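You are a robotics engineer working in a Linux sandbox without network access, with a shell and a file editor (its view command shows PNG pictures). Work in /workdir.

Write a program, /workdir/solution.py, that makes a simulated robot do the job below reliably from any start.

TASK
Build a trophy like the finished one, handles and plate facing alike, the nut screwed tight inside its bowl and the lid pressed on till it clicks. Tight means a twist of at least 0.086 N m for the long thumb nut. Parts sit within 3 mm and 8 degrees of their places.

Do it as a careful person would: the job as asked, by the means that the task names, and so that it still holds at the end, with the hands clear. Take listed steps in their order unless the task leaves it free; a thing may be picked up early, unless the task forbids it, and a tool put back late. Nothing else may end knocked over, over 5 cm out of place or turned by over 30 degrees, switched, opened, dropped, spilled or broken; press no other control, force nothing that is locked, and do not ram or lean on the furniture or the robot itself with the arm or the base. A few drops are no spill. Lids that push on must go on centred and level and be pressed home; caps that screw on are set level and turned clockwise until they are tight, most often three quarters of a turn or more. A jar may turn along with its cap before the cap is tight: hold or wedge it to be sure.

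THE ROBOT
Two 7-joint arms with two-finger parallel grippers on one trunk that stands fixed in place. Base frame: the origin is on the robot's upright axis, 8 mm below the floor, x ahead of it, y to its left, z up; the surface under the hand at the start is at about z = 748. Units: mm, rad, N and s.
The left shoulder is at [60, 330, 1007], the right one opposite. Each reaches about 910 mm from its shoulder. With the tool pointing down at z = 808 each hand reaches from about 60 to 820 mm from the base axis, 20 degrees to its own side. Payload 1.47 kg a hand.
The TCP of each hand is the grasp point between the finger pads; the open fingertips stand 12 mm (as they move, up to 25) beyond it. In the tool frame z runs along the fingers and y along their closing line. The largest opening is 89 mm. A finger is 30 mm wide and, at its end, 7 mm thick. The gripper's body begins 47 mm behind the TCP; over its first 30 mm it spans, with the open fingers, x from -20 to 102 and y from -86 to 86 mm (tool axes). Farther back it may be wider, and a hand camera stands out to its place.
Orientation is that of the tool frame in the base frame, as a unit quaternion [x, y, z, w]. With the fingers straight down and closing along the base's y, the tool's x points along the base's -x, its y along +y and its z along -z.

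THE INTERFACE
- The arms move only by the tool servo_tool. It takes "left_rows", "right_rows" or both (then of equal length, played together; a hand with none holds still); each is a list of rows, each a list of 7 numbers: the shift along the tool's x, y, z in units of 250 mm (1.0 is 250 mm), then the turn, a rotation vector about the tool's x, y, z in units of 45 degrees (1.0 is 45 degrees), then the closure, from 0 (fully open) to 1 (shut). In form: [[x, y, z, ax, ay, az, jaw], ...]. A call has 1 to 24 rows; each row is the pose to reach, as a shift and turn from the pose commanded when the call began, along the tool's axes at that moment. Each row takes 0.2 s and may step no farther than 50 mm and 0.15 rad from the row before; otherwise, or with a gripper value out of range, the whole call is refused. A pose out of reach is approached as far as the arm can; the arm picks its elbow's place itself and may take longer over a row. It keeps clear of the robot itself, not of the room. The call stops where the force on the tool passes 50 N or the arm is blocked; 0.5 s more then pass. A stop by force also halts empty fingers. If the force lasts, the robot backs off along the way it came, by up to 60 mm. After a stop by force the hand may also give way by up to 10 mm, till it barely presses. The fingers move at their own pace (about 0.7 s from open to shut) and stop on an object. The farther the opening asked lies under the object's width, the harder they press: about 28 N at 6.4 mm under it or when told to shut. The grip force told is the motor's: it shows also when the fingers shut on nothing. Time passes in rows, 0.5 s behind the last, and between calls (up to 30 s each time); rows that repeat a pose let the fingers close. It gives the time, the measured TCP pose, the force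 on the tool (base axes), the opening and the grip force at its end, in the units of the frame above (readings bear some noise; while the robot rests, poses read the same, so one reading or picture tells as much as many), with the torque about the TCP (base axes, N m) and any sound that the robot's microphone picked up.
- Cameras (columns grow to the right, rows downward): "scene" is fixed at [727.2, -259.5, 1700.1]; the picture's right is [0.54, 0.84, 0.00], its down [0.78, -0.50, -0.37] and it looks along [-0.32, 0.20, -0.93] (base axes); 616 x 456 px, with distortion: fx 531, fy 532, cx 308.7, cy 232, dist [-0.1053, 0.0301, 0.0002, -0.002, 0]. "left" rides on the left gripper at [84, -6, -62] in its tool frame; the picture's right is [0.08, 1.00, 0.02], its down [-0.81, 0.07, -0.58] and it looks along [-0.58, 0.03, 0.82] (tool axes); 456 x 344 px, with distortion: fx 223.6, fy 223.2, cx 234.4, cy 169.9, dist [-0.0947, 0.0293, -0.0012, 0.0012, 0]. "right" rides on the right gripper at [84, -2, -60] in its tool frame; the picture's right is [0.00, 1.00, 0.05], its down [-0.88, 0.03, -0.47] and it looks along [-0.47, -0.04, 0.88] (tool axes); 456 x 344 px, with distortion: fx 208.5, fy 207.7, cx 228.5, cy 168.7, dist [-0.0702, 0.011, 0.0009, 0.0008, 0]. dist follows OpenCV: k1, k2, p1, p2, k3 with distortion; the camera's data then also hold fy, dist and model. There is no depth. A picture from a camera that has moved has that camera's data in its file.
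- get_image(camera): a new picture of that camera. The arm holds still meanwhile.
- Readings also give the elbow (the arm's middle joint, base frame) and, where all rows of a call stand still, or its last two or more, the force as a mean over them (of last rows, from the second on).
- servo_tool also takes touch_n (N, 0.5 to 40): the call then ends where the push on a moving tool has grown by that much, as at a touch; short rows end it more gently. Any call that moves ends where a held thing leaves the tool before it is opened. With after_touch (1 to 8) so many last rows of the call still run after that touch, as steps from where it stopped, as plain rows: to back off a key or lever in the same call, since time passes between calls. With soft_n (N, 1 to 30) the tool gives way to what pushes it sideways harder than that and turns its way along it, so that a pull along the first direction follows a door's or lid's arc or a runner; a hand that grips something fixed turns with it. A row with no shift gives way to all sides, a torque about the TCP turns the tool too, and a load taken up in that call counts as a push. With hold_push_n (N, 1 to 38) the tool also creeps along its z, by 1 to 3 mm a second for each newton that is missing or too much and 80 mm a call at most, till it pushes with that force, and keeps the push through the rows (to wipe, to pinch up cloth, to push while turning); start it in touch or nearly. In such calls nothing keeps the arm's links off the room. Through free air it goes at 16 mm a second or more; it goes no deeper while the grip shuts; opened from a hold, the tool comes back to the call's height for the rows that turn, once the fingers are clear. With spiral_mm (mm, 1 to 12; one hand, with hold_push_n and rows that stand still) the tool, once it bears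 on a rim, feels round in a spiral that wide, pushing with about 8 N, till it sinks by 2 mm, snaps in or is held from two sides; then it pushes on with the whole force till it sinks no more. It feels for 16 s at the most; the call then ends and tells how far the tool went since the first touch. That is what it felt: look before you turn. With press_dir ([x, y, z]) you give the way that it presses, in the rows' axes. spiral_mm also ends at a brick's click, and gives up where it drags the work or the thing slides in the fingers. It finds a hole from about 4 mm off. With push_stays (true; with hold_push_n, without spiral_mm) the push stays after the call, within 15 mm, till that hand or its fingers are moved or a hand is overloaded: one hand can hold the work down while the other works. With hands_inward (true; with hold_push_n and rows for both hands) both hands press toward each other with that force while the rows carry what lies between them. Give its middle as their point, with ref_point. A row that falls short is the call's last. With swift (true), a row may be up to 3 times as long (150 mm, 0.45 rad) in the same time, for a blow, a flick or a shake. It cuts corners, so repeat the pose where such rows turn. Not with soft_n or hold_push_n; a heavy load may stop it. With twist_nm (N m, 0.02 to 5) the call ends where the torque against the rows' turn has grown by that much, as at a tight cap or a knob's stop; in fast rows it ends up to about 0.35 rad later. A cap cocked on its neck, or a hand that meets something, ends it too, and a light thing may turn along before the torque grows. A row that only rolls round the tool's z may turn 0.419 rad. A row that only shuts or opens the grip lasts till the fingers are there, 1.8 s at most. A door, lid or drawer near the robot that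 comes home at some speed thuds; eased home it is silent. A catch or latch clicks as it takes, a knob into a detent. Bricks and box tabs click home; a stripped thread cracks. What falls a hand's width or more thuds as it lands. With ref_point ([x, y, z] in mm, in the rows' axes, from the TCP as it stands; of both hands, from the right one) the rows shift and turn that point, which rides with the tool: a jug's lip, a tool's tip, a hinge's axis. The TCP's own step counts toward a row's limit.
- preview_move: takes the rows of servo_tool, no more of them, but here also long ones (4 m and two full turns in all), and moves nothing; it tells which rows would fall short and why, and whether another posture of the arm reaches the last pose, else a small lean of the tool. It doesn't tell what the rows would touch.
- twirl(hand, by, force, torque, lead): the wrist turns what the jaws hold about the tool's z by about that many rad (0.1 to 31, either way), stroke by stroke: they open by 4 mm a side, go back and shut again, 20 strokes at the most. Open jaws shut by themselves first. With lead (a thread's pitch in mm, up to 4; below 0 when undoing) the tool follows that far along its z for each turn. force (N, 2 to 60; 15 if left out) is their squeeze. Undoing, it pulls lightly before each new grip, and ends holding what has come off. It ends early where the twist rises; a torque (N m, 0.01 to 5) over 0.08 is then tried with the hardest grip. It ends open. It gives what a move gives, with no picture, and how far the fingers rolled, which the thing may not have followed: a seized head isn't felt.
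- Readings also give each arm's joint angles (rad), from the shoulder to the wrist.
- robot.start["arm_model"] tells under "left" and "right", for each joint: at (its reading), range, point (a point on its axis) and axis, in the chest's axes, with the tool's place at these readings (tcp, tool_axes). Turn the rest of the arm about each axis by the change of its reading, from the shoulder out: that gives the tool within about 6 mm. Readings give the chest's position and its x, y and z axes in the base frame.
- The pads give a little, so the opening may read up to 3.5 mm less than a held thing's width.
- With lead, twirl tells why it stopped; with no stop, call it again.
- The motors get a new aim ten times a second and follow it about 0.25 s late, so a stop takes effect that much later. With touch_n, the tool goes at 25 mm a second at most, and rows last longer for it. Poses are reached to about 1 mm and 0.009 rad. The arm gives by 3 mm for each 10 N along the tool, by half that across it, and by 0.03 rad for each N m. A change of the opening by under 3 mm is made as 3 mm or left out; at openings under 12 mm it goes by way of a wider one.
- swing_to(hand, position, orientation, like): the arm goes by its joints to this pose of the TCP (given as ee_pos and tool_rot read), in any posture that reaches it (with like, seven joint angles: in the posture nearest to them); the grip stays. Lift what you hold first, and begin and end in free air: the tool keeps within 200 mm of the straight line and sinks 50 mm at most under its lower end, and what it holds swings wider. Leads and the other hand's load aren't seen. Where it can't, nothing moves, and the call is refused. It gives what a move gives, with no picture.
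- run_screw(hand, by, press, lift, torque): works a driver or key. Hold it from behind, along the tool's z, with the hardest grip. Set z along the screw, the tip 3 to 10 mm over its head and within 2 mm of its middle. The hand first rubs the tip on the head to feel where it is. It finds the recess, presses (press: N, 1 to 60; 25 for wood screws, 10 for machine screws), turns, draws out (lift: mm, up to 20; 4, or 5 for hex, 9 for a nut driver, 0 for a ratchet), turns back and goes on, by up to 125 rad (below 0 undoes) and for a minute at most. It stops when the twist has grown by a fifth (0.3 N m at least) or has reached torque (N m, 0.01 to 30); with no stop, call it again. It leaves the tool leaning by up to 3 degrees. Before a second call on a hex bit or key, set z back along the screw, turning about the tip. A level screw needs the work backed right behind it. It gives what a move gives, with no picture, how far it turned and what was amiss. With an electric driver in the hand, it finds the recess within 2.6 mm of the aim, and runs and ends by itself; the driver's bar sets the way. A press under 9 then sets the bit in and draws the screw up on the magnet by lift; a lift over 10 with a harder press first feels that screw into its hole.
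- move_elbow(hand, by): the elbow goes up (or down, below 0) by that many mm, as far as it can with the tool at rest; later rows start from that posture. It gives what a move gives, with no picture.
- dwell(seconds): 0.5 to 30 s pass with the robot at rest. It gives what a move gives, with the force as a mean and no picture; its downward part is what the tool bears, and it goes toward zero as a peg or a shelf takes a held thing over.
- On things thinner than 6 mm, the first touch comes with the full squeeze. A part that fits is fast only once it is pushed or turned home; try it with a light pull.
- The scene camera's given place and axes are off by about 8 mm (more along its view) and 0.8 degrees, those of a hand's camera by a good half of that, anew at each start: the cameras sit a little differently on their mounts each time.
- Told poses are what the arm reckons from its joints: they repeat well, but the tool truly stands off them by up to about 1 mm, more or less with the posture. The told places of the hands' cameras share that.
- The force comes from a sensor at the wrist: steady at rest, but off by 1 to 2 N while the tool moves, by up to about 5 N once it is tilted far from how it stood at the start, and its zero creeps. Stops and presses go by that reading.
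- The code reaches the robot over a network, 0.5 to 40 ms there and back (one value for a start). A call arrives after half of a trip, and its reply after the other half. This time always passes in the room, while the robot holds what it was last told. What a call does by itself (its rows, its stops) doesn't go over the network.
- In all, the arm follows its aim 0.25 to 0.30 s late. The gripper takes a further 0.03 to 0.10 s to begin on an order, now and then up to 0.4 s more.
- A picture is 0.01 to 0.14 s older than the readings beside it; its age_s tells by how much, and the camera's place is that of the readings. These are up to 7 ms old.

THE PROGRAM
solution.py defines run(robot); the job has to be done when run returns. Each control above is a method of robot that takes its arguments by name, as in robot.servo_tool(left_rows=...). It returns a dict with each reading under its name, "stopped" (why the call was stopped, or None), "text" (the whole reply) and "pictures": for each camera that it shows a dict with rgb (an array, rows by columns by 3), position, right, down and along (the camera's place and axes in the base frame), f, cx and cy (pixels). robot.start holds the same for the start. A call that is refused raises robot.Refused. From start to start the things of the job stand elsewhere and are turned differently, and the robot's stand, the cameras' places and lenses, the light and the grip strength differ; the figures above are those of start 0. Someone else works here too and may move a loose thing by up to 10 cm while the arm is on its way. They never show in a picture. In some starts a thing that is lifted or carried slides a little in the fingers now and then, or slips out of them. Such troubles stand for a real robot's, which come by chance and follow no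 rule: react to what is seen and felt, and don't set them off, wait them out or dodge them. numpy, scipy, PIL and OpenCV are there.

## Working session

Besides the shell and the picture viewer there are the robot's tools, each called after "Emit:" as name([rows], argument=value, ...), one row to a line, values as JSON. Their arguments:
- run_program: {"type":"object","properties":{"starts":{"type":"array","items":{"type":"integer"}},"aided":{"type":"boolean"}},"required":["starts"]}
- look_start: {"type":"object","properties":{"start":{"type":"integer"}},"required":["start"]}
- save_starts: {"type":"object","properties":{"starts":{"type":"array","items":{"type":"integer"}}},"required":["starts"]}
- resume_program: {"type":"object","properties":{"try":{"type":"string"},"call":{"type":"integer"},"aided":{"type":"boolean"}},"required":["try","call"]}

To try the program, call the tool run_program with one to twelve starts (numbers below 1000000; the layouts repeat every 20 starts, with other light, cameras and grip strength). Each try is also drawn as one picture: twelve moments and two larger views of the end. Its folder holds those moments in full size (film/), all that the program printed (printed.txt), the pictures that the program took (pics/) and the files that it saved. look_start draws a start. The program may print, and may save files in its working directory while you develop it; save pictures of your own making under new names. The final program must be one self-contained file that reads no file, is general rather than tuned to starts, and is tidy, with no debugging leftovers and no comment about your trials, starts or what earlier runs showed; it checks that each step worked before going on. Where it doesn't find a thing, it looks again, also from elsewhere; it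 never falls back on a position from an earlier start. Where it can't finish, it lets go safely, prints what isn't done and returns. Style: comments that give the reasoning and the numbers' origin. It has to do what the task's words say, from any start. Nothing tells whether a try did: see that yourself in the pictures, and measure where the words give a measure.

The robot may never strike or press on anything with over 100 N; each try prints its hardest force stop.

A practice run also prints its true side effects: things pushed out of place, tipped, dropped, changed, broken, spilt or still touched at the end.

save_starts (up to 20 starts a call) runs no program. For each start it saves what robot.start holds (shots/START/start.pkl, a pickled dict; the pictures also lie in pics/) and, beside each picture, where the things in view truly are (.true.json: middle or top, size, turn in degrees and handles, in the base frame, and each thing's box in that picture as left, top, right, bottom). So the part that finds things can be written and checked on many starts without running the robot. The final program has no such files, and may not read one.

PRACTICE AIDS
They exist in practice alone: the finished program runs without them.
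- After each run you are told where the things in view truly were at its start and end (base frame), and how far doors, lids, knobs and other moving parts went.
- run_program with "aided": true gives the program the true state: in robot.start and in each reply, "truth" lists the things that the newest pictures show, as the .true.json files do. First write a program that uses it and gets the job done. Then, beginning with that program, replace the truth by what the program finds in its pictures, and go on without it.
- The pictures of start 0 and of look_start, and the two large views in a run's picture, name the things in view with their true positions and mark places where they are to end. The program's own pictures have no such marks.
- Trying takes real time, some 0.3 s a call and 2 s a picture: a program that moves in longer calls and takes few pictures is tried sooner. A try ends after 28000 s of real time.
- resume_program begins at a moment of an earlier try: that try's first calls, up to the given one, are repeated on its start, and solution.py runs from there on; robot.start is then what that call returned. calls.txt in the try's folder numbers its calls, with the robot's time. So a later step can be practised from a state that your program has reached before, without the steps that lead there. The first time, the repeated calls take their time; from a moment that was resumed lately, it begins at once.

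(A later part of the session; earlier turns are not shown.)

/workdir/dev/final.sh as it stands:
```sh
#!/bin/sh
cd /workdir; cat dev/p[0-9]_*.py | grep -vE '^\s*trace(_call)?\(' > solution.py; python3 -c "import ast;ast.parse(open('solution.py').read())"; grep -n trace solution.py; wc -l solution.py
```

```bash
cd /workdir; pkill -f t55.py; export OMP_NUM_THREADS=1 OPENBLAS_NUM_THREADS=1; sh dev/final.sh; python3 dev/lint.py; awk 'length>100' solution.py; wc -l solution.py; diff dev/solution_036.py solution.py | wc -l; grep -n "truth\|open(\|imwrite\|pickle\|f_lying" solution.py
```

```text
1802 solution.py
unused global run
undefined? corner outer
undefined? corner inner
1802 solution.py
112
```

```bash
cd /workdir; sleep 3; diff dev/solution_036.py solution.py
```

```text
200,201c200,201
<     "lid": Shape([revolved([(25.5, 0), (25.5, 5)]),
<                   revolved([(28.7, 5), (25.5, 12), (18.5, 20), (7, 28)])] + star(17.5, 8, 43.5, 7)),
---
>     "lid": Shape([revolved([(23, 0), (29, 6), (25.5, 12), (18.5, 20), (8, 28)])]
>                  + star(17.5, 8.7, 43, 7)),
221c221,222
< # How things lie when they don't stand upright, as turns in degrees; 61 is against a peg.
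---
> # How things lie when they don't stand upright, as degrees about their x, y and z in turn. 61 is
> # against a peg. The lid rolls until a second point of its star bears, or rests on the star's edge.
223c224,228
<           "plate": [90 * X, 61 * X], "lid": [115 * X]}
---
>           "plate": [90 * X, 61 * X], "lid": [114 * X, (114, 0, 18), (114, 0, -18), (106, 0, 90)]}
> 
> 
> def tipped(angles):
>     return pose(axes=Rotation.from_euler("XYZ", angles, degrees=True).as_matrix())
236c241
<         rest = grounded(SHAPES[name], turn(rad(lean)))
---
>         rest = grounded(SHAPES[name], tipped(lean))
757,760c762,770
<         """A list of the one best match or of none."""
<         others, rests = self.others(), resting_poses(name, fell_at is not None or name == "nut")
<         found = search(name, views, spots, rests, others)
<         if fell_at is not None:                    # there it may be half hidden, or propped up
---
>         """A list of the one best match or of none. The trays get a search of their own, so
>         that the table's many look-alikes don't crowd out a faint part."""
>         others, usual, found = self.others(), resting_poses(name, name == "nut"), []
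>         in_trays = spots[:, 2] > self.table
>         searches = [(spots[in_trays], usual, RESTING, 0), (spots[~in_trays], usual, RESTING, 0)]
>         if fell_at is not None:
>             # Where it fell it may be half hidden, lean on a peg or a rim (5 mm up), or lie on
>             # top of one (13). That freedom alone gains 0.1, as do plain shapes on printed cards.
>             fallen = resting_poses(name, True)
762,766c772,778
<             propped = [part for rise in (5, 13)    # leaning on a peg or a rim, or on top of it
<                        for part in search(name, views, near + rise * Z, rests, others, PROPPED)]
<             for part in propped:
<                 part.support -= 0.1                # what its freedom alone gains
<             found += search(name, views, near, rests, others) + propped
---
>             searches += [(spots, fallen, RESTING, 0.1 * (name in ("plate", "column"))),
>                          (near, fallen, RESTING, 0),
>                          *((near + rise * Z, fallen, PROPPED, 0.1) for rise in (5, 13))]
>         for places, rests, give, handicap in searches:
>             for part in search(name, views, places, rests, others, give):
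>                 part.support -= handicap
>                 found.append(part)
1056,1059c1068,1071
< # For parts that lie: the width, and the points of the axis that the pads may close on. The
< # plate is then held by its ends, the stem by its top, and the lid by two points of its star.
< SIDE_GRIPS = {"nut": (16, (28, 11, -6)), "column": (31.5, (28, 14)), "stem": (24, (23,)),
<               "plate": (61, (26, 14, 0, -12)), "lid": (33, (49,))}
---
> # For parts that lie: the widths, and the points of the axis that the pads may close on. The
> # plate is then held by its ends, the stem by its top, and the lid by its star or by its rim.
> SIDE_GRIPS = {"nut": ([16], [28, 11, -6]), "column": ([31.5], [28, 14]), "stem": ([24], [23]),
>               "plate": ([61], [26, 14, 0, -12]), "lid": ([7, 33, 58], [49, 6])}
1099c1111
< def side_grips(part, up, width, heights):
---
> def side_grips(part, up, widths, heights):
1103c1115,1117
<     for height, side, tilt in itertools.product(heights, (1, -1), rad((90, 75, 60, 40))):
---
>     plumb = [np.arccos(up[2])] if up[2] < -0.1 else []   # an upright hand reaches farthest
>     tilts = [*rad((90, 75, 60, 40)), *plumb]
>     for width, height, side, tilt in itertools.product(widths, heights, (1, -1), tilts):
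1141c1155,1156
<     if moved(at @ grip.hold, np.vstack(HAND))[:, 2].min() < bench.table + 12:    # over pencils
---
>     hand = at @ grip.hold                                # it must pass over pencils, arm and all
>     if hand[2, 2] > 0.05 or moved(hand, np.vstack(HAND))[:, 2].min() < bench.table + 12:
1197c1212
<     leans = [turn(rad(FALLEN[part.name][0])) if part.pose[2, 2] < -0.9 else pose()]
---
>     leans = [tipped(FALLEN[part.name][0]) if part.pose[2, 2] < -0.9 else pose()]
1373,1375c1388,1390
<     def look_at(self, point, bearing, distance=170):
<         """A picture of a point from about 60 degrees above it, and from about this side."""
<         points = self.bench.obstacles()
---
>     def look_at(self, part, bearing, distance=170):
>         """A picture of a part from about 60 degrees above it, and from about this side."""
>         point, points = part.middle, self.bench.obstacles()
1384c1399,1400
<         raise Setback("no camera can get near")
---
>         self.bench.forget(part.name)
>         raise Setback(f"no camera can get near the {part.name}")
1394,1395c1410,1411
<         # A part that is there gets 0.45 to 0.9, a lying nut as little as 0.3, bare table up to 0.2.
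<         if probe.share < (0.26 if part.looks is NUT_GLEAM else 0.33):
---
>         # A standing part gets 0.45 to 0.9, a lying one as little as 0.28, bare table up to 0.2.
>         if probe.share < (0.33 if part.upright else 0.26):
1414c1430
<         views = [self.look_at(part.middle, bearing + side) for side in rad((-90, 90))]
---
>         views = [self.look_at(part, bearing + side) for side in rad((-90, 90))]
1460c1476
<         view = view or self.look_at(part.middle, heading(-base.pose[:3, 1]) + next(self.sides), 200)
---
>         view = view or self.look_at(part, heading(-base.pose[:3, 1]) + next(self.sides), 200)
1492c1508
<         if arm.width < max(width - 4.5, width / 2):            # the pads give by up to 3.5
---
>         if arm.width < max(0.95 * width - 3.5, width / 2):     # the pads give by up to 3.5
```

```bash
cd /workdir; cp solution.py dev/solution_043.py
```

```text
(no output)
```

Emit:
run_program(starts=[400,401,402,403,404,405,406,407,408,409])

```text
start 400: the program ran to its end; ended at 758 s after 316 calls; force stops 0; side effects: none; picture: runs/043_start400/film.png
truly, at the start (base frame, mm): marble trophy base middle [603.0, -88.0, 807.0], turned -99.0 degrees; trophy plate middle [500.0, -176.0, 753.0], turned -170.0 degrees; trophy plinth middle [450.0, -261.0, 744.0], turned -85.0 degrees; trophy collar middle [521.0, -303.0, 741.0], turned -66.0 degrees; trophy column middle [569.0, -240.0, 758.0], turned -73.0 degrees; trophy collar middle [583.0, 75.0, 741.0], turned -75.0 degrees; trophy stem middle [591.0, 134.0, 749.0], turned -155.0 degrees; trophy bowl middle [510.0, 115.0, 755.0], turned -132.0 degrees; long thumb nut middle [552.0, 209.0, 745.0], turned -40.0 degrees; star lid middle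 [466.0, -424.0, 763.0], turned 21.0 degrees; red trophy parts tray middle [499.0, -251.0, 742.0], turned 56.0 degrees; blue trophy parts tray middle [543.0, 158.0, 740.0], turned 81.0 degrees; paint brush middle [637.0, -316.0, 738.0], turned 74.0 degrees; paint brush middle [684.0, -310.0, 738.0], turned 77.0 degrees; finished trophy middle [655.0, 378.0, 842.0], turned -84.0 degrees
truly, at the end (base frame, mm): marble trophy base middle [611.0, -95.0, 807.0], turned -104.0 degrees; trophy plate middle [570.0, -85.0, 779.0], turned -104.0 degrees; trophy plinth middle [624.0, -98.0, 770.0], turned 166.0 degrees; trophy collar middle [624.0, -97.0, 781.0], turned -72.0 degrees; trophy column middle [624.0, -98.0, 806.0], turned -97.0 degrees; trophy collar middle [624.0, -98.0, 831.0], turned 114.0 degrees; trophy stem middle [624.0, -98.0, 847.0], turned 71.0 degrees; trophy bowl middle [624.0, -98.0, 877.0], turned 76.0 degrees; long thumb nut middle [624.0, -98.0, 890.0], turned 83.0 degrees; star lid middle [624.0, -97.0, 919.0], turned -104.0 degrees
The trophy is built: the nut is tight and the lid has clicked.

start 401: the program ran to its end; ended at 689 s after 296 calls; force stops 0; side effects: none; picture: runs/043_start401/film.png
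truly, at the start (base frame, mm): marble trophy base middle [624.0, -101.0, 807.0], turned -5.0 degrees; trophy plate middle [516.0, -262.0, 752.0], turned 145.0 degrees; trophy plinth middle [506.0, -158.0, 743.0], turned -171.0 degrees; trophy collar middle [412.0, -175.0, 740.0], turned 67.0 degrees; trophy column middle [419.0, -284.0, 757.0], turned -67.0 degrees; trophy collar middle [512.0, 245.0, 740.0], turned 39.0 degrees; trophy stem middle [540.0, 149.0, 748.0], turned -150.0 degrees; trophy bowl middle [594.0, 209.0, 754.0], turned -93.0 degrees; long thumb nut middle [472.0, -397.0, 740.0], turned -9.0 degrees; star lid middle [612.0, 113.0, 767.0], turned -128.0 degrees; red trophy parts tray middle [470.0, -232.0, 741.0], turned -83.0 degrees; blue trophy parts tray middle [567.0, 168.0, 739.0], turned -90.0 degrees; paint brush middle [610.0, -299.0, 738.0], turned 83.0 degrees; blunt pencil middle [569.0, -571.0, 736.0], turned 71.0 degrees; paint brush middle [648.0, -295.0, 738.0], turned 81.0 degrees; blunt pencil middle [604.0, -562.0, 736.0], turned 77.0 degrees
truly, at the end (base frame, mm): marble trophy base middle [625.0, -101.0, 807.0], turned -5.0 degrees; trophy plate middle [621.0, -142.0, 778.0], turned -5.0 degrees; trophy plinth middle [626.0, -87.0, 769.0], turned 175.0 degrees; trophy collar middle [625.0, -87.0, 780.0], turned -24.0 degrees; trophy column middle [625.0, -86.0, 805.0], turned -71.0 degrees; trophy bowl middle [625.0, -86.0, 876.0], turned 174.0 degrees; star lid middle [625.0, -86.0, 919.0], turned 175.0 degrees
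The trophy is built: the nut is tight and the lid has clicked.

start 402: the program ran to its end; ended at 853 s after 341 calls; force stops 0; side effects: none; picture: runs/043_start402/film.png
truly, at the start (base frame, mm): marble trophy base middle [471.0, 63.0, 821.0], turned -14.0 degrees; trophy plate middle [550.0, -146.0, 766.0], turned 159.0 degrees; trophy plinth middle [520.0, -60.0, 757.0], turned 112.0 degrees; trophy collar middle [433.0, -104.0, 754.0], turned 148.0 degrees; trophy column middle [478.0, -148.0, 771.0], turned -103.0 degrees; trophy collar middle [328.0, 308.0, 754.0], turned -75.0 degrees; trophy stem middle [343.0, 235.0, 762.0], turned -14.0 degrees; trophy bowl middle [414.0, 288.0, 768.0], turned 147.0 degrees; long thumb nut middle [379.0, 194.0, 758.0], turned 56.0 degrees; star lid middle [539.0, -295.0, 777.0], turned 101.0 degrees; finished trophy middle [443.0, 509.0, 855.0], turned -93.0 degrees; red trophy parts tray middle [499.0, -127.0, 755.0], turned -74.0 degrees; blue trophy parts tray middle [390.0, 258.0, 753.0], turned -81.0 degrees; paint brush middle [632.0, -88.0, 752.0], turned 119.0 degrees; greeting card middle [651.0, 431.0, 747.0], turned -57.0 degrees; greeting card middle [609.0, 524.0, 747.0], turned -76.0 degrees
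truly, at the end (base frame, mm): marble trophy base middle [472.0, 64.0, 821.0], turned -14.0 degrees; trophy plate middle [462.0, 23.0, 792.0], turned -14.0 degrees; trophy plinth middle [475.0, 78.0, 783.0], turned -14.0 degrees; trophy collar middle [476.0, 78.0, 794.0], turned 22.0 degrees; trophy column middle [475.0, 77.0, 819.0], turned 142.0 degrees; trophy collar middle [476.0, 78.0, 844.0], turned -75.0 degrees; trophy stem middle [475.0, 78.0, 860.0], turned -160.0 degrees; trophy bowl middle [475.0, 77.0, 890.0], turned 166.0 degrees; long thumb nut middle [475.0, 77.0, 903.0], turned -60.0 degrees; star lid middle [475.0, 77.0, 933.0], turned -14.0 degrees; finished trophy middle [443.0, 509.0, 855.0], turned -93.0 degrees; blue trophy parts tray middle [390.0, 258.0, 753.0], turned -81.0 degrees
truly, parts that move: glue gun stand switch turns from -12 (shut) to 12 (open) degrees: -12 at the start, -12 to -12 on the way, -12 at the end
Setback with the collar: the collar isn't where it was
Setback with the collar: the collar isn't where it was
The trophy is built: the nut is tight and the lid has clicked.

start 403: the program ran to its end; ended at 650 s after 278 calls; force stops 0; side effects: none; picture: runs/043_start403/film.png
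truly, at the start (base frame, mm): marble trophy base middle [489.0, -22.0, 805.0], turned 56.0 degrees; trophy plate middle [561.0, 132.0, 751.0], turned -178.0 degrees; trophy plinth middle [585.0, 246.0, 742.0], turned -167.0 degrees; trophy collar middle [515.0, 227.0, 739.0], turned -12.0 degrees; trophy column middle [503.0, 161.0, 756.0], turned -114.0 degrees; trophy collar middle [489.0, -156.0, 739.0], turned 25.0 degrees; trophy stem middle [466.0, -250.0, 747.0], turned -5.0 degrees; trophy bowl middle [560.0, -184.0, 753.0], turned 128.0 degrees; long thumb nut middle [522.0, -390.0, 739.0], turned 167.0 degrees; star lid middle [533.0, -318.0, 765.0], turned -102.0 degrees; blue trophy parts tray middle [517.0, -241.0, 738.0], turned -102.0 degrees; red trophy parts tray middle [539.0, 188.0, 740.0], turned -100.0 degrees; paint brush middle [639.0, -262.0, 736.0], turned 85.0 degrees; paint brush middle [664.0, -264.0, 736.0], turned 88.0 degrees; wooden door plaque middle [782.0, -263.0, 737.0], turned 76.0 degrees; blunt pencil middle [580.0, -536.0, 734.0], turned 49.0 degrees
truly, at the end (base frame, mm): marble trophy base middle [490.0, -22.0, 805.0], turned 56.0 degrees; trophy plate middle [524.0, -46.0, 777.0], turned 56.0 degrees; trophy plinth middle [478.0, -14.0, 768.0], turned -34.0 degrees; trophy collar middle [478.0, -14.0, 779.0], turned -25.0 degrees; trophy column middle [478.0, -15.0, 804.0], turned -61.0 degrees; trophy collar middle [478.0, -14.0, 828.0], turned -1.0 degrees; trophy stem middle [478.0, -14.0, 844.0], turned -160.0 degrees; trophy bowl middle [478.0, -14.0, 874.0], turned -124.0 degrees; long thumb nut middle [478.0, -14.0, 887.0], turned -82.0 degrees; star lid middle [478.0, -14.0, 917.0], turned 56.0 degrees
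truly, parts that move: glue gun stand switch turns from -12 (shut) to 12 (open) degrees: -12 at the start, -12 to -12 on the way, -12 at the end
The trophy is built: the nut is tight and the lid has clicked.

start 404: the program ran to its end; ended at 689 s after 290 calls; force stops 0; side effects: none; picture: runs/043_start404/film.png
truly, at the start (base frame, mm): marble trophy base middle [423.0, 71.0, 821.0], turned -130.0 degrees; trophy plate middle [480.0, -185.0, 767.0], turned 14.0 degrees; trophy plinth middle [489.0, -108.0, 758.0], turned 25.0 degrees; trophy collar middle [403.0, -84.0, 755.0], turned -95.0 degrees; trophy column middle [392.0, -183.0, 772.0], turned -162.0 degrees; trophy collar middle [418.0, 365.0, 755.0], turned 161.0 degrees; trophy stem middle [399.0, 294.0, 763.0], turned -82.0 degrees; trophy bowl middle [488.0, 351.0, 769.0], turned 9.0 degrees; long thumb nut middle [439.0, -283.0, 755.0], turned 11.0 degrees; star lid middle [459.0, 269.0, 781.0], turned 84.0 degrees; red trophy parts tray middle [458.0, -133.0, 756.0], turned -95.0 degrees; paint brush middle [603.0, -123.0, 752.0], turned 91.0 degrees; blue trophy parts tray middle [444.0, 309.0, 754.0], turned -104.0 degrees; paint brush middle [641.0, -142.0, 752.0], turned 84.0 degrees; blunt pencil middle [550.0, -441.0, 750.0], turned 41.0 degrees; blunt pencil middle [630.0, -411.0, 750.0], turned 87.0 degrees
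truly, at the end (base frame, mm): marble trophy base middle [424.0, 71.0, 821.0], turned -130.0 degrees; trophy plate middle [392.0, 97.0, 793.0], turned -130.0 degrees; trophy plinth middle [435.0, 61.0, 784.0], turned -131.0 degrees; trophy collar middle [435.0, 61.0, 795.0], turned -21.0 degrees; trophy column middle [435.0, 61.0, 820.0], turned 64.0 degrees; trophy collar middle [434.0, 61.0, 845.0], turned 78.0 degrees; trophy stem middle [435.0, 61.0, 861.0], turned -137.0 degrees; trophy bowl middle [435.0, 61.0, 891.0], turned -131.0 degrees; star lid middle [435.0, 61.0, 933.0], turned 50.0 degrees; finished trophy middle [539.0, 541.0, 855.0], turned -94.0 degrees; blue trophy parts tray middle [444.0, 309.0, 754.0], turned -104.0 degrees; blunt pencil middle [550.0, -441.0, 750.0], turned 41.0 degrees
truly, parts that move: glue gun stand switch turns from -12 (shut) to 12 (open) degrees: -12 at the start, -12 to -12 on the way, -12 at the end; sharpener crank turns from 0 (shut) to 360 (open) degrees: -0 at the start, -0 to -0 on the way, -0 at the end
The trophy is built: the nut is tight and the lid has clicked.

start 405: the program ran to its end; ended at 1377 s after 609 calls; force stops 0; side effects: none; picture: runs/043_start405/film.png
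truly, at the start (base frame, mm): marble trophy base middle [513.0, 73.0, 814.0], turned 11.0 degrees; trophy plate middle [482.0, -158.0, 759.0], turned -53.0 degrees; trophy plinth middle [463.0, -77.0, 750.0], turned -80.0 degrees; trophy collar middle [380.0, -102.0, 747.0], turned 22.0 degrees; trophy column middle [396.0, -152.0, 764.0], turned 7.0 degrees; trophy collar middle [449.0, 353.0, 747.0], turned -71.0 degrees; trophy stem middle [452.0, 261.0, 755.0], turned -172.0 degrees; trophy bowl middle [503.0, 315.0, 761.0], turned 118.0 degrees; long thumb nut middle [436.0, -279.0, 747.0], turned -177.0 degrees; star lid middle [508.0, -304.0, 770.0], turned 159.0 degrees; paint brush middle [579.0, -219.0, 745.0], turned 99.0 degrees; paint brush middle [630.0, -179.0, 745.0], turned 86.0 degrees; ink pad middle [738.0, -295.0, 747.0], turned 25.0 degrees; blue trophy parts tray middle [480.0, 280.0, 746.0], turned -97.0 degrees; blunt pencil middle [609.0, -448.0, 743.0], turned 82.0 degrees; blunt pencil middle [631.0, -451.0, 743.0], turned 85.0 degrees
truly, at the end (base frame, mm): marble trophy base middle [513.0, 74.0, 814.0], turned 11.0 degrees; trophy plate middle [522.0, 32.0, 785.0], turned 11.0 degrees; trophy plinth middle [511.0, 87.0, 776.0], turned -79.0 degrees; trophy collar middle [510.0, 87.0, 787.0], turned -47.0 degrees; trophy column middle [511.0, 88.0, 812.0], turned 11.0 degrees; trophy collar middle [511.0, 87.0, 837.0], turned -122.0 degrees; trophy stem middle [511.0, 88.0, 853.0], turned -153.0 degrees; trophy bowl middle [511.0, 88.0, 883.0], turned -169.0 degrees; long thumb nut middle [436.0, -279.0, 747.0], turned -177.0 degrees; star lid middle [508.0, -304.0, 770.0], turned 159.0 degrees; blunt pencil middle [548.0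, -464.0, 743.0], turned 58.0 degrees; finished trophy middle [623.0, 503.0, 848.0], turned -49.0 degrees
truly, parts that move: glue gun stand switch turns from -12 (shut) to 12 (open) degrees: -12 at the start, -12 to -12 on the way, -12 at the end; shavings drawer slides from 0 (shut) to 60 (open) mm: 0 at the start, 0 to 0 on the way, 0 at the end; sharpener crank turns from 0 (shut) to 360 (open) degrees: -0 at the start, -0 to -0 on the way, -0 at the end
Not done, still to be fitted: nut, lid

start 406: the program ran to its end; ended at 836 s after 360 calls; force stops 0; side effects: none; picture: runs/043_start406/film.png
truly, at the start (base frame, mm): marble trophy base middle [611.0, -125.0, 817.0], turned -150.0 degrees; trophy plate middle [556.0, 59.0, 762.0], turned 159.0 degrees; trophy plinth middle [599.0, 108.0, 753.0], turned -28.0 degrees; trophy collar middle [514.0, 143.0, 750.0], turned -129.0 degrees; trophy column middle [507.0, 91.0, 767.0], turned 36.0 degrees; trophy collar middle [422.0, -284.0, 750.0], turned 26.0 degrees; trophy stem middle [442.0, -351.0, 758.0], turned -51.0 degrees; trophy bowl middle [514.0, -259.0, 764.0], turned -148.0 degrees; long thumb nut middle [458.0, -393.0, 766.0], turned -168.0 degrees; star lid middle [528.0, -354.0, 777.0], turned 118.0 degrees; blue trophy parts tray middle [478.0, -322.0, 749.0], turned -84.0 degrees; paint brush middle [607.0, -361.0, 748.0], turned 97.0 degrees; paint brush middle [654.0, -373.0, 748.0], turned 82.0 degrees; red trophy parts tray middle [548.0, 102.0, 751.0], turned -113.0 degrees; wooden door plaque middle [766.0, -343.0, 748.0], turned 99.0 degrees; blunt pencil middle [586.0, -603.0, 746.0], turned 78.0 degrees
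truly, at the end (base frame, mm): marble trophy base middle [612.0, -126.0, 817.0], turned -150.0 degrees; trophy plate middle [592.0, -90.0, 788.0], turned -150.0 degrees; trophy plinth middle [619.0, -138.0, 779.0], turned 29.0 degrees; trophy collar middle [619.0, -139.0, 840.0], turned 56.0 degrees; trophy column middle [619.0, -139.0, 815.0], turned -70.0 degrees; trophy collar middle [620.0, -139.0, 790.0], turned -63.0 degrees; trophy stem middle [620.0, -139.0, 856.0], turned 7.0 degrees; trophy bowl middle [620.0, -139.0, 886.0], turned -151.0 degrees; long thumb nut middle [619.0, -138.0, 899.0], turned -169.0 degrees; star lid middle [620.0, -139.0, 929.0], turned 29.0 degrees; blue trophy parts tray middle [478.0, -322.0, 749.0], turned -84.0 degrees
Setback with the plinth: stopped in row 4 (right hand): the held thing left the tool; the commanded pose is now the measured one
Setback with the collar: the collar isn't where it was
The trophy is built: the nut is tight and the lid has clicked.

start 407: the program ran to its end; ended at 696 s after 308 calls; force stops 0; side effects: none; picture: runs/043_start407/film.png
truly, at the start (base frame, mm): marble trophy base middle [568.0, 40.0, 819.0], turned -172.0 degrees; trophy plate middle [543.0, -117.0, 764.0], turned 172.0 degrees; trophy plinth middle [554.0, -172.0, 755.0], turned 71.0 degrees; trophy collar middle [645.0, -170.0, 752.0], turned 164.0 degrees; trophy column middle [626.0, -114.0, 769.0], turned 177.0 degrees; trophy collar middle [608.0, 207.0, 752.0], turned 176.0 degrees; trophy stem middle [627.0, 270.0, 760.0], turned -150.0 degrees; trophy bowl middle [525.0, 233.0, 766.0], turned 161.0 degrees; long thumb nut middle [556.0, 303.0, 756.0], turned 69.0 degrees;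 star lid middle [610.0, -301.0, 775.0], turned 24.0 degrees; red trophy parts tray middle [592.0, -140.0, 753.0], turned 93.0 degrees; blue trophy parts tray middle [581.0, 264.0, 751.0], turned 80.0 degrees; paint brush middle [726.0, -155.0, 750.0], turned 86.0 degrees; paint brush middle [751.0, -123.0, 750.0], turned 86.0 degrees; blunt pencil middle [671.0, -386.0, 748.0], turned 65.0 degrees; finished trophy middle [648.0, 514.0, 853.0], turned -102.0 degrees
truly, at the end (base frame, mm): marble trophy base middle [569.0, 39.0, 819.0], turned -173.0 degrees; trophy plate middle [564.0, 81.0, 790.0], turned -173.0 degrees; trophy plinth middle [571.0, 25.0, 781.0], turned 98.0 degrees; trophy collar middle [571.0, 25.0, 842.0], turned 64.0 degrees; trophy column middle [571.0, 25.0, 817.0], turned 105.0 degrees; trophy collar middle [571.0, 25.0, 792.0], turned -87.0 degrees; trophy stem middle [571.0, 25.0, 858.0], turned 48.0 degrees; trophy bowl middle [572.0, 25.0, 888.0], turned -174.0 degrees; long thumb nut middle [571.0, 25.0, 901.0], turned 54.0 degrees; star lid middle [572.0, 25.0, 931.0], turned 7.0 degrees
The trophy is built: the nut is tight and the lid has clicked.

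start 408: the program ran to its end; ended at 654 s after 280 calls; force stops 0; side effects: none; picture: runs/043_start408/film.png
truly, at the start (base frame, mm): marble trophy base middle [545.0, -130.0, 818.0], turned 159.0 degrees; trophy plate middle [555.0, 18.0, 763.0], turned -165.0 degrees; trophy plinth middle [551.0, 128.0, 754.0], turned 72.0 degrees; trophy collar middle [477.0, 132.0, 751.0], turned 94.0 degrees; trophy column middle [455.0, 67.0, 768.0], turned -116.0 degrees; trophy collar middle [399.0, -243.0, 751.0], turned 140.0 degrees; trophy stem middle [374.0, -316.0, 759.0], turned -71.0 degrees; trophy bowl middle [473.0, -240.0, 765.0], turned -141.0 degrees; long thumb nut middle [427.0, -372.0, 755.0], turned 180.0 degrees; star lid middle [419.0, -479.0, 774.0], turned 175.0 degrees; red trophy parts tray middle [517.0, 85.0, 752.0], turned -102.0 degrees; blue trophy parts tray middle [426.0, -303.0, 750.0], turned -97.0 degrees; finished trophy middle [574.0, 284.0, 852.0], turned -130.0 degrees; paint brush middle [568.0, -373.0, 749.0], turned 91.0 degrees; paint brush middle [603.0, -362.0, 749.0], turned 82.0 degrees; wooden door plaque middle [700.0, -332.0, 749.0], turned 94.0 degrees
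truly, at the end (base frame, mm): marble trophy base middle [546.0, -130.0, 818.0], turned 159.0 degrees; trophy plate middle [561.0, -91.0, 789.0], turned 159.0 degrees; trophy plinth middle [541.0, -144.0, 780.0], turned 69.0 degrees; trophy collar middle [541.0, -144.0, 841.0], turned 179.0 degrees; trophy column middle [541.0, -144.0, 816.0], turned 144.0 degrees; trophy collar middle [541.0, -144.0, 791.0], turned 156.0 degrees; trophy stem middle [541.0, -143.0, 857.0], turned -59.0 degrees; trophy bowl middle [541.0, -143.0, 887.0], turned -21.0 degrees; star lid middle [541.0, -143.0, 930.0], turned 160.0 degrees; blunt pencil middle [500.0, -609.0, 747.0], turned 53.0 degrees; blue trophy parts tray middle [426.0, -303.0, 750.0], turned -97.0 degrees
The trophy is built: the nut is tight and the lid has clicked.

start 409: the program ran to its end; ended at 766 s after 325 calls; force stops 0; side effects: none; picture: runs/043_start409/film.png
truly, at the start (base frame, mm): marble trophy base middle [569.0, -12.0, 820.0], turned 134.0 degrees; trophy plate middle [569.0, 169.0, 765.0], turned 87.0 degrees; trophy plinth middle [631.0, 241.0, 756.0], turned 118.0 degrees; trophy collar middle [558.0, 274.0, 753.0], turned 71.0 degrees; trophy column middle [517.0, 221.0, 770.0], turned -132.0 degrees; trophy collar middle [476.0, -148.0, 753.0], turned 87.0 degrees; trophy stem middle [491.0, -198.0, 761.0], turned 51.0 degrees; trophy bowl middle [557.0, -150.0, 767.0], turned 127.0 degrees; long thumb nut middle [479.0, -377.0, 753.0], turned 122.0 degrees; star lid middle [532.0, -253.0, 780.0], turned 85.0 degrees; blue trophy parts tray middle [511.0, -209.0, 752.0], turned -86.0 degrees; paint brush middle [647.0, -254.0, 751.0], turned 80.0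 degrees; paint brush middle [672.0, -258.0, 751.0], turned 83.0 degrees; blunt pencil middle [558.0, -494.0, 749.0], turned 81.0 degrees; red trophy parts tray middle [563.0, 216.0, 754.0], turned -121.0 degrees; wooden door plaque middle [766.0, -206.0, 751.0], turned 84.0 degrees
truly, at the end (base frame, mm): marble trophy base middle [570.0, -11.0, 820.0], turned 134.0 degrees; trophy plate middle [600.0, 18.0, 791.0], turned 134.0 degrees; trophy plinth middle [560.0, -21.0, 782.0], turned 44.0 degrees; trophy collar middle [559.0, -21.0, 843.0], turned -95.0 degrees; trophy column middle [559.0, -21.0, 818.0], turned -2.0 degrees; trophy collar middle [560.0, -21.0, 793.0], turned -155.0 degrees; trophy stem middle [560.0, -21.0, 859.0], turned -116.0 degrees; trophy bowl middle [560.0, -21.0, 889.0], turned 134.0 degrees; long thumb nut middle [559.0, -21.0, 902.0], turned 102.0 degrees; star lid middle [560.0, -21.0, 932.0], turned 134.0 degrees; blunt pencil middle [558.0, -494.0, 749.0], turned 81.0 degrees; finished trophy middle [607.0, 440.0, 854.0], turned -68.0 degrees
truly, parts that move: sharpener crank turns from 0 (shut) to 360 (open) degrees: -0 at the start, -0 to -0 on the way, -0 at the end; shavings drawer slides from 0 (shut) to 60 (open) mm: 0 at the start, 0 to 0 on the way, 0 at the end
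Setback with the plinth: stopped in row 4 (left hand): the held thing left the tool; the commanded pose is now the measured one
The trophy is built: the nut is tight and the lid has clicked.
```

```bash
cd /workdir; cat runs/043_start405/printed.txt; ls runs/043_start405/pics | wc -l; sed -n 1,60p runs/043_start405/calls.txt | cut -c1-160
```

```text
Not done, still to be fitted: nut, lid
428
1 1.2 s servo_tool
2 5.0 s swing_to
3 6.0 s servo_tool
4 9.0 s swing_to
5 9.0 s get_image
6 10.9 s swing_to
7 10.9 s get_image
8 13.3 s swing_to
9 13.4 s get_image
10 16.9 s swing_to
11 17.0 s get_image
12 20.1 s swing_to
13 20.1 s get_image
14 25.8 s swing_to
15 25.8 s get_image
16 28.6 s swing_to
17 30.3 s swing_to
18 30.3 s get_image
19 32.2 s swing_to
20 32.2 s get_image
21 33.8 s swing_to
22 33.9 s get_image
23 37.3 s swing_to
24 37.3 s get_image
25 39.6 s swing_to
26 39.7 s get_image
27 45.3 s swing_to
28 45.3 s get_image
29 78.3 s swing_to
30 80.3 s servo_tool
31 80.3 s get_image
32 82.1 s servo_tool
33 84.2 s swing_to
34 86.9 s swing_to
35 88.9 s servo_tool
36 89.0 s get_image
37 91.1 s servo_tool
38 93.7 s swing_to
39 96.6 s swing_to
40 98.4 s servo_tool
41 98.5 s get_image
42 100.1 s servo_tool
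43 104.3 s servo_tool
44 104.3 s get_image
45 105.5 s servo_tool
46 106.7 s servo_tool
47 108.1 s servo_tool
48 112.1 s servo_tool
49 112.2 s get_image
50 113.4 s servo_tool
51 116.2 s servo_tool
52 117.9 s servo_tool
53 119.0 s servo_tool
54 120.0 s servo_tool
55 121.4 s servo_tool
56 123.2 s servo_tool
57 129.1 s swing_to
58 131.5 s servo_tool
59 131.6 s get_image
60 133.5 s servo_tool
```

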